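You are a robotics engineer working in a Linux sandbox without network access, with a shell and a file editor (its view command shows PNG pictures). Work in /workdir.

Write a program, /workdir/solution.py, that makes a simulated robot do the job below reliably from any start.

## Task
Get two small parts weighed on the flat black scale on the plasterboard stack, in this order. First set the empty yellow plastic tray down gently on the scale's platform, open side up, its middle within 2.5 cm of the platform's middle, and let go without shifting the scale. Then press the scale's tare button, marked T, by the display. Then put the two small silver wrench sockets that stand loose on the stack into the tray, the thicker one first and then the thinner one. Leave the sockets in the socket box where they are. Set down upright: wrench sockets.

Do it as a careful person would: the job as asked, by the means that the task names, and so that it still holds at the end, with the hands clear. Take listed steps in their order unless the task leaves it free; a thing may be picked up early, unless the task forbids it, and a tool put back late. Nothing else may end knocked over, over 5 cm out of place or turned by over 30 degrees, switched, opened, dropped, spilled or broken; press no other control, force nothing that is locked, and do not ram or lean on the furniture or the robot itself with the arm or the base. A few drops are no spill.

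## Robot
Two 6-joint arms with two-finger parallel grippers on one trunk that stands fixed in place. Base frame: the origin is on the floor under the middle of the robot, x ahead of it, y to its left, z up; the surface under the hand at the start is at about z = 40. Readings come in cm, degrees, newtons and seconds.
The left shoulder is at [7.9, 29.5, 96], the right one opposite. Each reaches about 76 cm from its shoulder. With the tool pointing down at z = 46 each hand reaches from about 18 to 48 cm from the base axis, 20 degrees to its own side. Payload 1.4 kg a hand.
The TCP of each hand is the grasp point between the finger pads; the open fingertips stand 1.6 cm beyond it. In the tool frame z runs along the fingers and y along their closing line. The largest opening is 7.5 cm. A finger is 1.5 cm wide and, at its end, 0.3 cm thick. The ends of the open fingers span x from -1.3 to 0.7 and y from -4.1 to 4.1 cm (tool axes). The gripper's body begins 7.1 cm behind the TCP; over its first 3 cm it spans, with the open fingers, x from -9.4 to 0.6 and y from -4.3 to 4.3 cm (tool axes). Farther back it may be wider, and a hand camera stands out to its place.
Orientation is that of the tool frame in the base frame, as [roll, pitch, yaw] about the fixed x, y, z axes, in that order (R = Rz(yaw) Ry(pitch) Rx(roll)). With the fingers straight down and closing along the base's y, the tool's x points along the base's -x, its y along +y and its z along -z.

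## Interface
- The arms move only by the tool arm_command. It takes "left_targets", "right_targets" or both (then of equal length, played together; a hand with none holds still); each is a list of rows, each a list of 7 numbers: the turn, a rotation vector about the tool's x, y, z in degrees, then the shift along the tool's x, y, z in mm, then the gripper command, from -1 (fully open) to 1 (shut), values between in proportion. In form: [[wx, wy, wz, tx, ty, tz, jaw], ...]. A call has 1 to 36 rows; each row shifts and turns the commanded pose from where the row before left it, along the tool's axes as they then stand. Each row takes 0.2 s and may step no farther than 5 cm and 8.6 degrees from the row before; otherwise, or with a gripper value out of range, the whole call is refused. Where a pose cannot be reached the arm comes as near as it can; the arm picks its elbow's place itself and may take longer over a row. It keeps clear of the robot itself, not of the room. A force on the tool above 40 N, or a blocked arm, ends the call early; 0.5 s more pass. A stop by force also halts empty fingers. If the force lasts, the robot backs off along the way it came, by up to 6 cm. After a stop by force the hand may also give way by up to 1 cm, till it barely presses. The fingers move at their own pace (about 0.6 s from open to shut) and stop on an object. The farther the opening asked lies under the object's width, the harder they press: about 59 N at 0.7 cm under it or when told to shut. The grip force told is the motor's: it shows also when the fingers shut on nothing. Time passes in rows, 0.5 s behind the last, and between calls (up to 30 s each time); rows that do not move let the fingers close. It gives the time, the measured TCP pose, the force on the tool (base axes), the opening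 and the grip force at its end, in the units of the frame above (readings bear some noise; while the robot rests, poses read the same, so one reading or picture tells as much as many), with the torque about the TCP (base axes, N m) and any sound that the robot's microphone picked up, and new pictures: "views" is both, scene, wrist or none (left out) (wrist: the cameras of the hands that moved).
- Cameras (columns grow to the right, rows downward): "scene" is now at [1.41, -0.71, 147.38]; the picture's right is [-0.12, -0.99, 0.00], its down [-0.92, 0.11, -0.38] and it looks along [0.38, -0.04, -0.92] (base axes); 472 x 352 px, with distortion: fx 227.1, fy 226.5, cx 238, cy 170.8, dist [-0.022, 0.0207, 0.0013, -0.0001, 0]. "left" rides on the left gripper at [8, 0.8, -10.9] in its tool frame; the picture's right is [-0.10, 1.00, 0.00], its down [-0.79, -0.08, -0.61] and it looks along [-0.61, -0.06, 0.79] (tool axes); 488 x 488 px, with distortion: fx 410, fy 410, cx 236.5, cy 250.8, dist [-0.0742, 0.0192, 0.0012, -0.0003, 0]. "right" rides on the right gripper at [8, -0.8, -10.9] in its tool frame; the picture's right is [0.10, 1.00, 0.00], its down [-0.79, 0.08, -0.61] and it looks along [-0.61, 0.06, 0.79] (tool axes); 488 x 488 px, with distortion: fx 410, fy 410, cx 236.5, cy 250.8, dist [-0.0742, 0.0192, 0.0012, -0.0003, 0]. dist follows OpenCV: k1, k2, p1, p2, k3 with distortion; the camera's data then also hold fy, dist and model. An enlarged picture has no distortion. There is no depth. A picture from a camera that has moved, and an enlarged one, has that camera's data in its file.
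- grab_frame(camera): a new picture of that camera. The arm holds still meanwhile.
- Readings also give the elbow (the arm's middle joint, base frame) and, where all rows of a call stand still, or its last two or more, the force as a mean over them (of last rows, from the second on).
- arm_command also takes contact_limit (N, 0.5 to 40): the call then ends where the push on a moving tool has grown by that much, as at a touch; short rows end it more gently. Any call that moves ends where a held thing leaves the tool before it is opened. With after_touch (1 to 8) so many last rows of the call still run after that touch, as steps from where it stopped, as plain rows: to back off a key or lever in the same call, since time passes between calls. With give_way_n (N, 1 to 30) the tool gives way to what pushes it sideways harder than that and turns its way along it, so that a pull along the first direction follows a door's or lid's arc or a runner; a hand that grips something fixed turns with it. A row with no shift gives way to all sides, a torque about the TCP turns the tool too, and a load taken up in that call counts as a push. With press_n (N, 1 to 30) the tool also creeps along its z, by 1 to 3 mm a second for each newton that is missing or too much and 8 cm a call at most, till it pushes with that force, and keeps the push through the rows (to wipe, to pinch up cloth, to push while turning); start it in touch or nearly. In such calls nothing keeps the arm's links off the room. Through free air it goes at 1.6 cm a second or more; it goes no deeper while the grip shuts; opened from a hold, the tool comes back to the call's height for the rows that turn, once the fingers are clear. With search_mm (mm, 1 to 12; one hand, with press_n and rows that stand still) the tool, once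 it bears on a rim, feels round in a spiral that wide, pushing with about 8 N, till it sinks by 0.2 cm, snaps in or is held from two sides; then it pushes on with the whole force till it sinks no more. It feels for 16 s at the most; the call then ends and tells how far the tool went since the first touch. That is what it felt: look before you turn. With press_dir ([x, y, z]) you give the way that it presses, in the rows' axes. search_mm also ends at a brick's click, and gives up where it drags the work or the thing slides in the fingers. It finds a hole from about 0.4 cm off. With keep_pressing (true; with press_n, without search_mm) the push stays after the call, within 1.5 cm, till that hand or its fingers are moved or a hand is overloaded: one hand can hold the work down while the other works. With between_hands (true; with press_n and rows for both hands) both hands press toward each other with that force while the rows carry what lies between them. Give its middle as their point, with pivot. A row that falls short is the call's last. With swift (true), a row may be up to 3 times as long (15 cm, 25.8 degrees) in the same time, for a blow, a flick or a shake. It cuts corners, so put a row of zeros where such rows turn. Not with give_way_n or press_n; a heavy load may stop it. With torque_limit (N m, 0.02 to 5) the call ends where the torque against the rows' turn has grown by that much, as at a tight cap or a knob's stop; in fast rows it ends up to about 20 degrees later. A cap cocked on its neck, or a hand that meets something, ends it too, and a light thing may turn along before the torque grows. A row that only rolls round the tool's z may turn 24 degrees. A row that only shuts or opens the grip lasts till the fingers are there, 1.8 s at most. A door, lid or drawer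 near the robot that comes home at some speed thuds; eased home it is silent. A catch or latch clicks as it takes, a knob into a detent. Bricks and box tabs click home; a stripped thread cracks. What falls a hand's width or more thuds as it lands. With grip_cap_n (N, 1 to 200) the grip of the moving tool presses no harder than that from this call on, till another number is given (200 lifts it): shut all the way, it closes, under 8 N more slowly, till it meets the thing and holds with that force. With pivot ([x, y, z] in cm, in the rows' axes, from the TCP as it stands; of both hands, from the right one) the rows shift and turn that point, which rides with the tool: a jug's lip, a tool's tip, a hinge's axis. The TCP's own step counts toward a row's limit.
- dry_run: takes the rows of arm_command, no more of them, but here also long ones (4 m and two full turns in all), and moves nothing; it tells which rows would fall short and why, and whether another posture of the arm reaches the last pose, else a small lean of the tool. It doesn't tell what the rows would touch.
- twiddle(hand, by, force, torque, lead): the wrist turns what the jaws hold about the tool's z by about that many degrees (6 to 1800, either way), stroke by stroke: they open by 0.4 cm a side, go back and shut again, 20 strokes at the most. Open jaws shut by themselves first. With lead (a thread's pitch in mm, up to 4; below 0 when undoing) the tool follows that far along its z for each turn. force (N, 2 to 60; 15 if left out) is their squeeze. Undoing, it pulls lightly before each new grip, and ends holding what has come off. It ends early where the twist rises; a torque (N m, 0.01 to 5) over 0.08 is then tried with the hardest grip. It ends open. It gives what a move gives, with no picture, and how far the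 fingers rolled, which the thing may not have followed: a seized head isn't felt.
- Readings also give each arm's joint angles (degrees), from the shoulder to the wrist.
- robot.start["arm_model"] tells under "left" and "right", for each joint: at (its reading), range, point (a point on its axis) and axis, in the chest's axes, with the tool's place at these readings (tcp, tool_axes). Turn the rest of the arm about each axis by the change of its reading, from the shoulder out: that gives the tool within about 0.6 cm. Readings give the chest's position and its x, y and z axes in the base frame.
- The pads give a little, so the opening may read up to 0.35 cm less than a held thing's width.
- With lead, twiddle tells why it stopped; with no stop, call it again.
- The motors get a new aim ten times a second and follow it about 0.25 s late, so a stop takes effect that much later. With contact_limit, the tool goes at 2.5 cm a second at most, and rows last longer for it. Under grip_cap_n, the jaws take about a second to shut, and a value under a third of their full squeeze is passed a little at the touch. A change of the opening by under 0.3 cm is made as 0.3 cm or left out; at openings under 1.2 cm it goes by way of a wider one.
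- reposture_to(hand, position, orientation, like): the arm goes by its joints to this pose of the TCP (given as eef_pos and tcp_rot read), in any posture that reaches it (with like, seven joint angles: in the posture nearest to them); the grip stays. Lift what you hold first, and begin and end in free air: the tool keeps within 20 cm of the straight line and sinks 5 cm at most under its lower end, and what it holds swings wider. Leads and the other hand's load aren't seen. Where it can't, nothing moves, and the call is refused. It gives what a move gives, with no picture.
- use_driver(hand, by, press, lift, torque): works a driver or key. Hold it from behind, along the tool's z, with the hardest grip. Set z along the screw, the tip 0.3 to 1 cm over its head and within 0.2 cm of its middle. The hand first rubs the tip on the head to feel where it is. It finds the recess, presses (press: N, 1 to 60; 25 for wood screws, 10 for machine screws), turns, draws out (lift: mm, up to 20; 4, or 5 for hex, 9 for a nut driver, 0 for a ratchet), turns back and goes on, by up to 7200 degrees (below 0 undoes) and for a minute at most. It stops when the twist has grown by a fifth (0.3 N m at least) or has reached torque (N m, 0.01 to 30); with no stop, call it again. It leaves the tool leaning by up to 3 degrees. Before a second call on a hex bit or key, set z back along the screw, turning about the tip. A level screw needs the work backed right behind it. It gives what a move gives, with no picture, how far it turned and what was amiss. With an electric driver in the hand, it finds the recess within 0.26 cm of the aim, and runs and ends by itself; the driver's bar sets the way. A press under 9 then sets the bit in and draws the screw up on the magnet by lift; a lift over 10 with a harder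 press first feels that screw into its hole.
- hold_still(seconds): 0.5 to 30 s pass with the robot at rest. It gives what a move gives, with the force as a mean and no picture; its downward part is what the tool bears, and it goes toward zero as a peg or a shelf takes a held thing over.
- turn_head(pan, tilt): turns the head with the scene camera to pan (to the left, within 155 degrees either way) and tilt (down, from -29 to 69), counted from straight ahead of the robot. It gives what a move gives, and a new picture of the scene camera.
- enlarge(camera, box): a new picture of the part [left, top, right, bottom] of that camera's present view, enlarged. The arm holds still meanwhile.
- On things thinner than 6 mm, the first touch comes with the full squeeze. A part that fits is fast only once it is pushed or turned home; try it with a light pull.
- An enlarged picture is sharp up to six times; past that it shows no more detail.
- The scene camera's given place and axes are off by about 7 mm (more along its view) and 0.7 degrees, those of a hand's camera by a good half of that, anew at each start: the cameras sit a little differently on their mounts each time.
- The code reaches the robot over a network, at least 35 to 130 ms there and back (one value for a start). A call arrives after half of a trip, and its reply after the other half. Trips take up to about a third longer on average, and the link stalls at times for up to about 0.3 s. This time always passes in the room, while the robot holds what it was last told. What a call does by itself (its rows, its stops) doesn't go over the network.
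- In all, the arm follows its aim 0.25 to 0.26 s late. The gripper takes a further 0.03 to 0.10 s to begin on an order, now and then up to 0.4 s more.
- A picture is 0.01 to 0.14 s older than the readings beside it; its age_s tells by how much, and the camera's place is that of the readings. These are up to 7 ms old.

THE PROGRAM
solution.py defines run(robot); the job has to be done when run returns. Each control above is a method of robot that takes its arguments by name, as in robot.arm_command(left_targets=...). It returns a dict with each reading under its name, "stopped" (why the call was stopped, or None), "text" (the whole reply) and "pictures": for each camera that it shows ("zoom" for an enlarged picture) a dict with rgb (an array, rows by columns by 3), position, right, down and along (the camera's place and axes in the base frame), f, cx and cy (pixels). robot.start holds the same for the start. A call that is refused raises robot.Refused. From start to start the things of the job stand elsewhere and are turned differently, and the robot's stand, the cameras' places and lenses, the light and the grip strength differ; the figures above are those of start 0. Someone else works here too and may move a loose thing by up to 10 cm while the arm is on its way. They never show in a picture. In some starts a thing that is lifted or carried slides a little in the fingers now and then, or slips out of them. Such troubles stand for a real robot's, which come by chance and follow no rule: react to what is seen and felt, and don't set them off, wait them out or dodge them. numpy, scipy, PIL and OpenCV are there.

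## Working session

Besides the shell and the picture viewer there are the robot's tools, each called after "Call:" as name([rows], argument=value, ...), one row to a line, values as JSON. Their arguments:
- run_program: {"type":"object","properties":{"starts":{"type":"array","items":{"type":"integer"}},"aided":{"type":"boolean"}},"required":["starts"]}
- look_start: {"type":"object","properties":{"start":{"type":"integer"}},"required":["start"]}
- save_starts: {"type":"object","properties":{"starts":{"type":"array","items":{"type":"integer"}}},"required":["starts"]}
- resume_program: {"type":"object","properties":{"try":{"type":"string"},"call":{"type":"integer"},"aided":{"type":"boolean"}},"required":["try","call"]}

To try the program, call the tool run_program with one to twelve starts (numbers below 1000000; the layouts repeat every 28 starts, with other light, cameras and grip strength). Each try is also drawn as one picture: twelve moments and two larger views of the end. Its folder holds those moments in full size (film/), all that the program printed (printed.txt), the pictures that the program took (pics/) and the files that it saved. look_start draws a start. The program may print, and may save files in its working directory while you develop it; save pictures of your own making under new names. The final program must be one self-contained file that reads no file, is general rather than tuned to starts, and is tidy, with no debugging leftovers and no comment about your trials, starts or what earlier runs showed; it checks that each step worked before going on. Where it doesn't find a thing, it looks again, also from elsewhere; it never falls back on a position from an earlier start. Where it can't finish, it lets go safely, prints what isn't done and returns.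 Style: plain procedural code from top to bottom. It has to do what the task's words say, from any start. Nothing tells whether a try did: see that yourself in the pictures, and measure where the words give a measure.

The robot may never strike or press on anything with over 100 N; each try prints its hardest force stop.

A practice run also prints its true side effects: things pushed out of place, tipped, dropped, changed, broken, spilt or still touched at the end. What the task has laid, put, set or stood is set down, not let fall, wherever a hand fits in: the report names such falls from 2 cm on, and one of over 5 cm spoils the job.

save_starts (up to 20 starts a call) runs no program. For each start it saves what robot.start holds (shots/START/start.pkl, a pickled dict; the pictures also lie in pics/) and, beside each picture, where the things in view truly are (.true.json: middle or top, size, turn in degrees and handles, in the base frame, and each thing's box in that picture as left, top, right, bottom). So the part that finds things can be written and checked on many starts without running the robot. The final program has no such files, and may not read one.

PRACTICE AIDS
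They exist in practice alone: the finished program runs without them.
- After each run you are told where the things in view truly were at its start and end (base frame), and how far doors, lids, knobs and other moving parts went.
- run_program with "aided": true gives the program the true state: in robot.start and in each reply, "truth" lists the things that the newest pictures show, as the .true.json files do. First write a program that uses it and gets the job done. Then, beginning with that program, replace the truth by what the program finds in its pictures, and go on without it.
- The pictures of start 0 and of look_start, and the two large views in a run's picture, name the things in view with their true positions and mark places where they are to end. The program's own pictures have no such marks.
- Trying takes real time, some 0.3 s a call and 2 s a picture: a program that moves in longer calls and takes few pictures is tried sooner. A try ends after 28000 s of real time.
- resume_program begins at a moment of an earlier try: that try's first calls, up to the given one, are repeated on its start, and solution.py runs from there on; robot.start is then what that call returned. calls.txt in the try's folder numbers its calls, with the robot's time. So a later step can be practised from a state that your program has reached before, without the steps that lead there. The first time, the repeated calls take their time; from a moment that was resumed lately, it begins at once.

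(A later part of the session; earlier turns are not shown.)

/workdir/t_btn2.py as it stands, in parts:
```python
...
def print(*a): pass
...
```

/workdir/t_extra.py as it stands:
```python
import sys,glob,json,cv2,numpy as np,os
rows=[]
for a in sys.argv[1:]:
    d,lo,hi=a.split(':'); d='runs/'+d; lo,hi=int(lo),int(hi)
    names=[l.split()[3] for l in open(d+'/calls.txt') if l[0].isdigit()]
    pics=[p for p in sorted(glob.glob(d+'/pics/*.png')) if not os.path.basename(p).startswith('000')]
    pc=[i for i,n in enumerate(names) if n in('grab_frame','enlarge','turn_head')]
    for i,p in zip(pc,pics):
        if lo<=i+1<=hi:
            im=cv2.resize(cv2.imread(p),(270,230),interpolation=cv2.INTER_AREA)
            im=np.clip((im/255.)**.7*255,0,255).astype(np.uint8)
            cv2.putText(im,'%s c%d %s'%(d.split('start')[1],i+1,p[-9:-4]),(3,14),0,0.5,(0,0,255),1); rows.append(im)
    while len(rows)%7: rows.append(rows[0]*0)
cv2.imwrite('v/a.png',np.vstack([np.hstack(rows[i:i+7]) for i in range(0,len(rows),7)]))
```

```bash
cd /workdir && python t_stages.py 043 0 6; python t_stages.py 043 6 12; python - <<'E'
import cv2,numpy as np
a,b=[cv2.imread('/workdir/v/stages_043_%d.png'%i) for i in (0,6)]
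cv2.imwrite('/workdir/v/a.png',cv2.resize(np.hstack([a[:,300:],b[:,300:]]),None,fx=.75,fy=.75,interpolation=cv2.INTER_AREA))
d={411:(43.7,2.1,44.1,3.2),412:(49.3,7.2,49,8.2),413:(49.5,7.2,49,8.2),414:(48.9,1.6,49.1,3.2),415:(43.8,1.9,44.1,3.2),417:(49.1,2.2,49,3.2),419:(49.1,2,49.1,3.2),392:(48.6,1.7,49.1,3.2),394:(43.9,1.9,44,3.2),396:(43.6,1.9,44.1,3.2),398:(49.2,2.1,49.1,3.2),400:(48.6,6.7,49,8.2)}
print({k:round(float(np.hypot(a-c,b-e)),2) for k,(a,b,c,e) in d.items()})
E
cmp solution.py runs/043_start400/solution.py && echo same; grep -c "DEV\|truth\|pickle\|open(" solution.py
```

```text
runs/043_start392 4
runs/043_start394 4
runs/043_start396 4
runs/043_start398 4
runs/043_start400 4
runs/043_start411 5
runs/043_start412 4
runs/043_start413 4
runs/043_start414 4
runs/043_start415 4
runs/043_start417 4
runs/043_start419 4
{411: 1.17, 412: 1.04, 413: 1.12, 414: 1.61, 415: 1.33, 417: 1.0, 419: 1.2, 392: 1.58, 394: 1.3, 396: 1.39, 398: 1.1, 400: 1.55}
same
0
```

View /workdir/v/a.png

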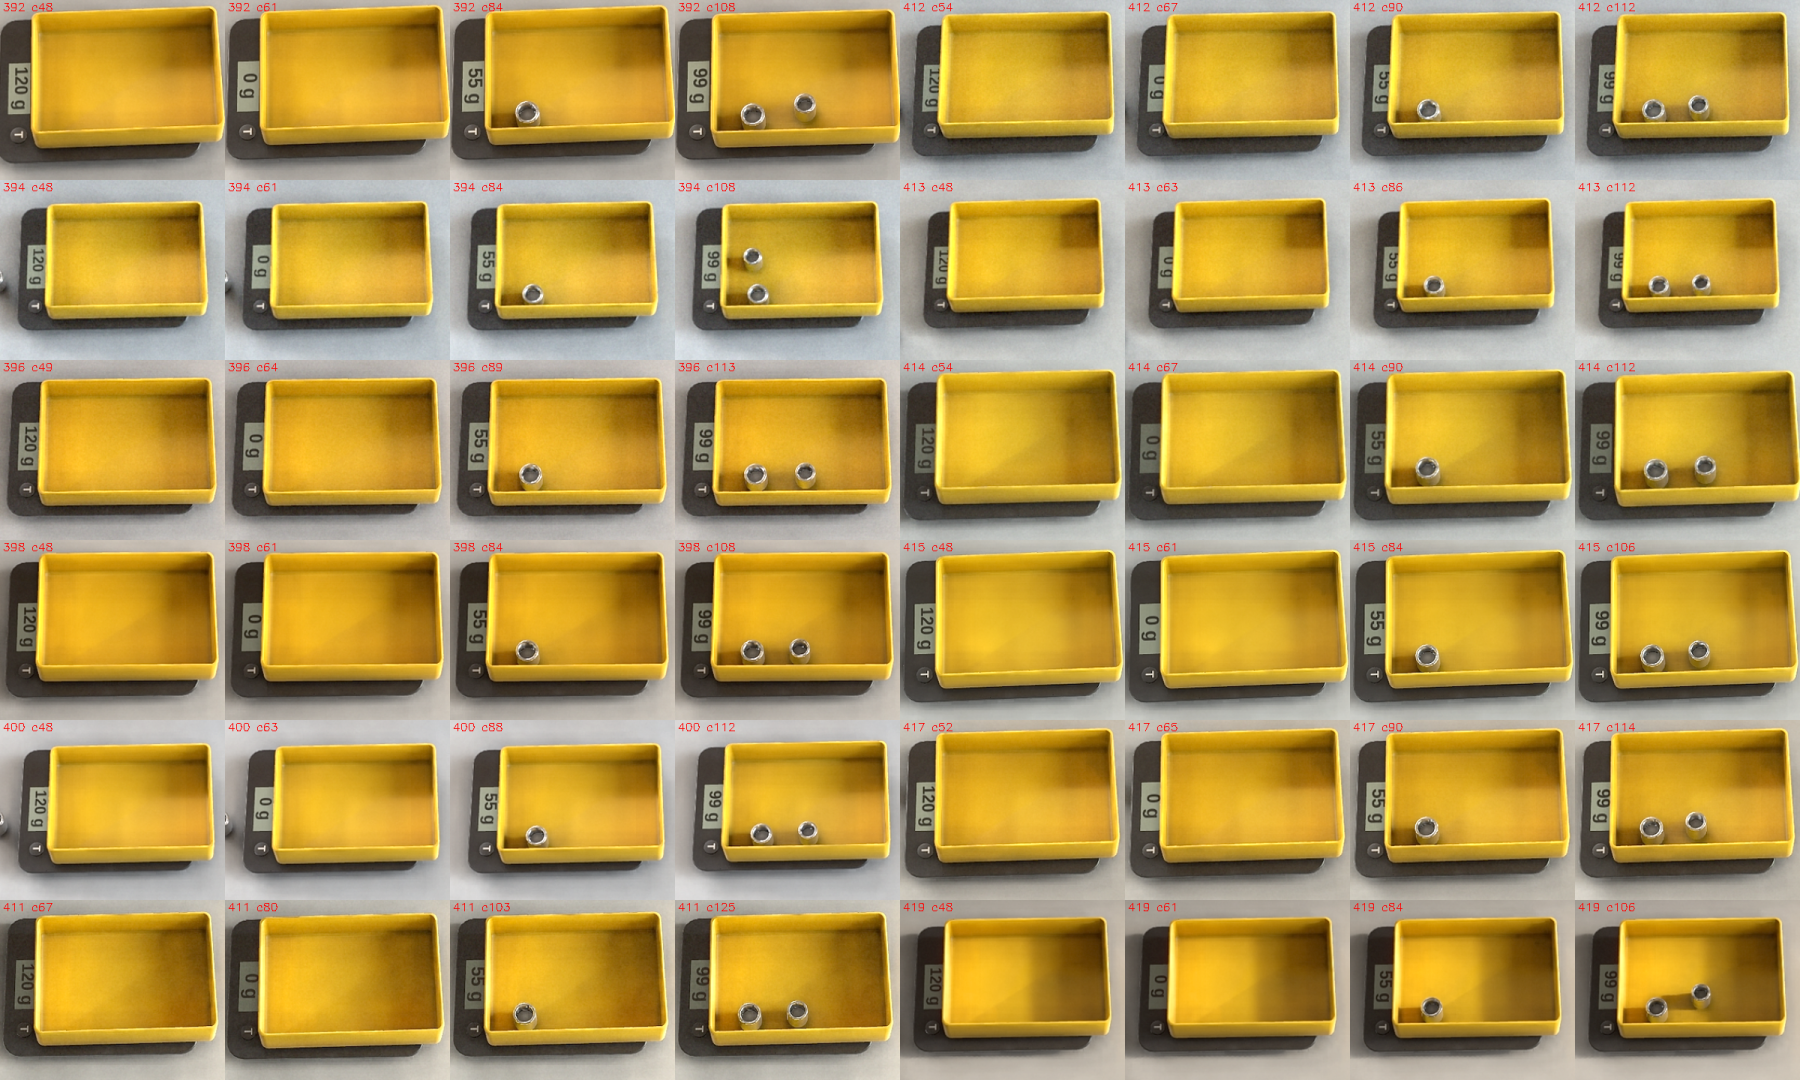

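```bash
cd /workdir && python t_extra.py 043_start411:15:33 && cmp solution.py final_041.py && echo final in place
```

```text
final in place
```

View /workdir/v/a.png

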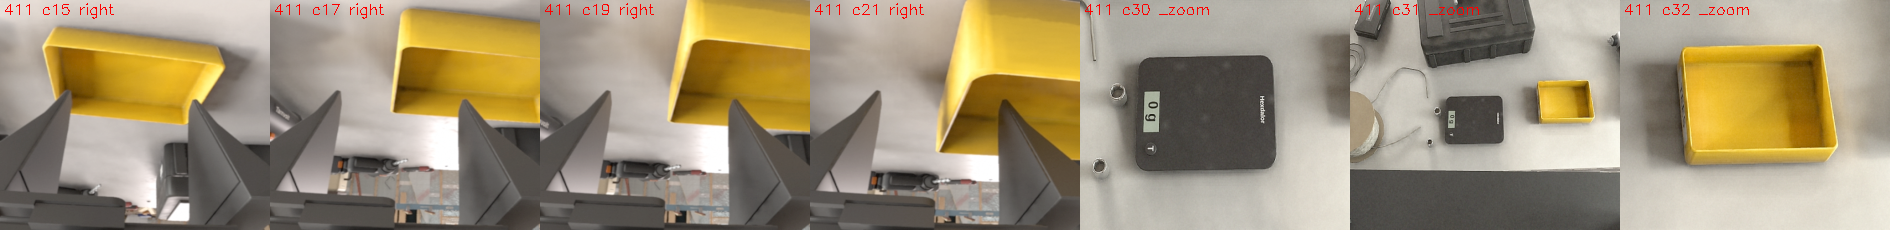

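```bash
cd /workdir && sed -n 21,30p runs/043_start411/calls.txt | tr '\n' ';'; cat > solution.py <<'E'
def run(robot):
    print([robot.start[k] for k in ("right_eef_pos", "right_grip_width", "stopped")])
E
```

```text
21 24.9 s grab_frame;22 26.7 s arm_command;23 27.9 s arm_command;24 31.0 s arm_command;25 32.2 s arm_command;26 33.3 s arm_command;27 35.9 s arm_command;28 37.5 s arm_command;29 40.0 s arm_command;30 40.1 s enlarge;
```

Call:
resume_program(try="runs/043_start411", call=24)

```text
start 411: the program ran to its end; ended at 31 s after 0 calls; force stops 0; side effects: none; picture: runs/044_start411/film.png
truly, at the start (base frame, cm): tees tray middle [51.0, -28.7, 42.2], turned -178.0 degrees; mixing scale pan top [44.1, 3.2, 41.8], turned -178.0 degrees; mixing scale tare button middle [38.3, 13.4, 41.9], slid to -0.0 (shut 0.0, open 0.2); wrench socket middle [46.4, 19.2, 41.3], turned -107.0 degrees; tees tray top [51.0, -28.7, 40.3], turned -178.0 degrees; wrench socket middle [35.6, 21.1, 41.3], turned 4.0 degrees; battery pack middle [48.4, -57.9, 43.8], turned -176.0 degrees; mixing scale middle [44.0, 5.0, 40.9], turned -178.0 degrees; grey wire offcut middle [47.9, 37.7, 40.7]; angle grinder middle [64.3, -56.3, 46.0], turned -176.0 degrees; angle grinder switch middle [66.7, -56.6, 46.8], slid to 0.0 (shut 0.0, open 1.2); twin and earth drum middle [39.2, 49.0, 45.5], turned -150.0 degrees
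truly, at the end (base frame, cm): tees tray middle [50.3, -29.5, 42.2], turned -178.0 degrees; mixing scale pan top [44.1, 3.2, 41.8], turned -178.0 degrees; mixing scale tare button middle [38.3, 13.4, 41.9], slid to -0.0 (shut 0.0, open 0.2); wrench socket middle [46.4, 19.2, 41.3], turned -107.0 degrees; tees tray top [50.3, -29.5, 40.3], turned -178.0 degrees; wrench socket middle [35.6, 21.1, 41.3], turned 4.0 degrees; battery pack middle [48.4, -57.9, 43.8], turned -176.0 degrees; angle grinder middle [64.3, -56.3, 46.0], turned -176.0 degrees; bare grinder spindle middle [74.4, -51.0, 43.3], turned to -0.0 degrees (shut 0.0, open 360.0); twin and earth drum middle [39.2, 49.0, 45.5], turned -150.0 degrees; grey wire offcut middle [47.9, 37.7, 40.7]; mixing scale middle [44.0, 5.0, 40.9], turned -178.0 degrees
truly, parts that move: mixing scale tare button slides from 0 (shut) to 2 (open) mm: -0 at the start, -0 to -0 on the way, -0 at the end; angle grinder switch slides from 0 (shut) to 12 (open) mm: 0 at the start, 0 to 0 on the way, 0 at the end; bare grinder spindle turns from 0 (shut) to 360 (open) degrees: -0 at the start, -0 to -0 on the way, -0 at the end
[[50.06, -38.93, 48.25], 0.0, 'stopped in row 9 (right hand): the held thing left the tool; the commanded pose is now the measured one']
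```

```bash
cd /workdir && cp final_041.py solution.py && cmp solution.py runs/043_start400/solution.py && echo restored && wc -l solution.py
```

```text
restored
1098 solution.py
```

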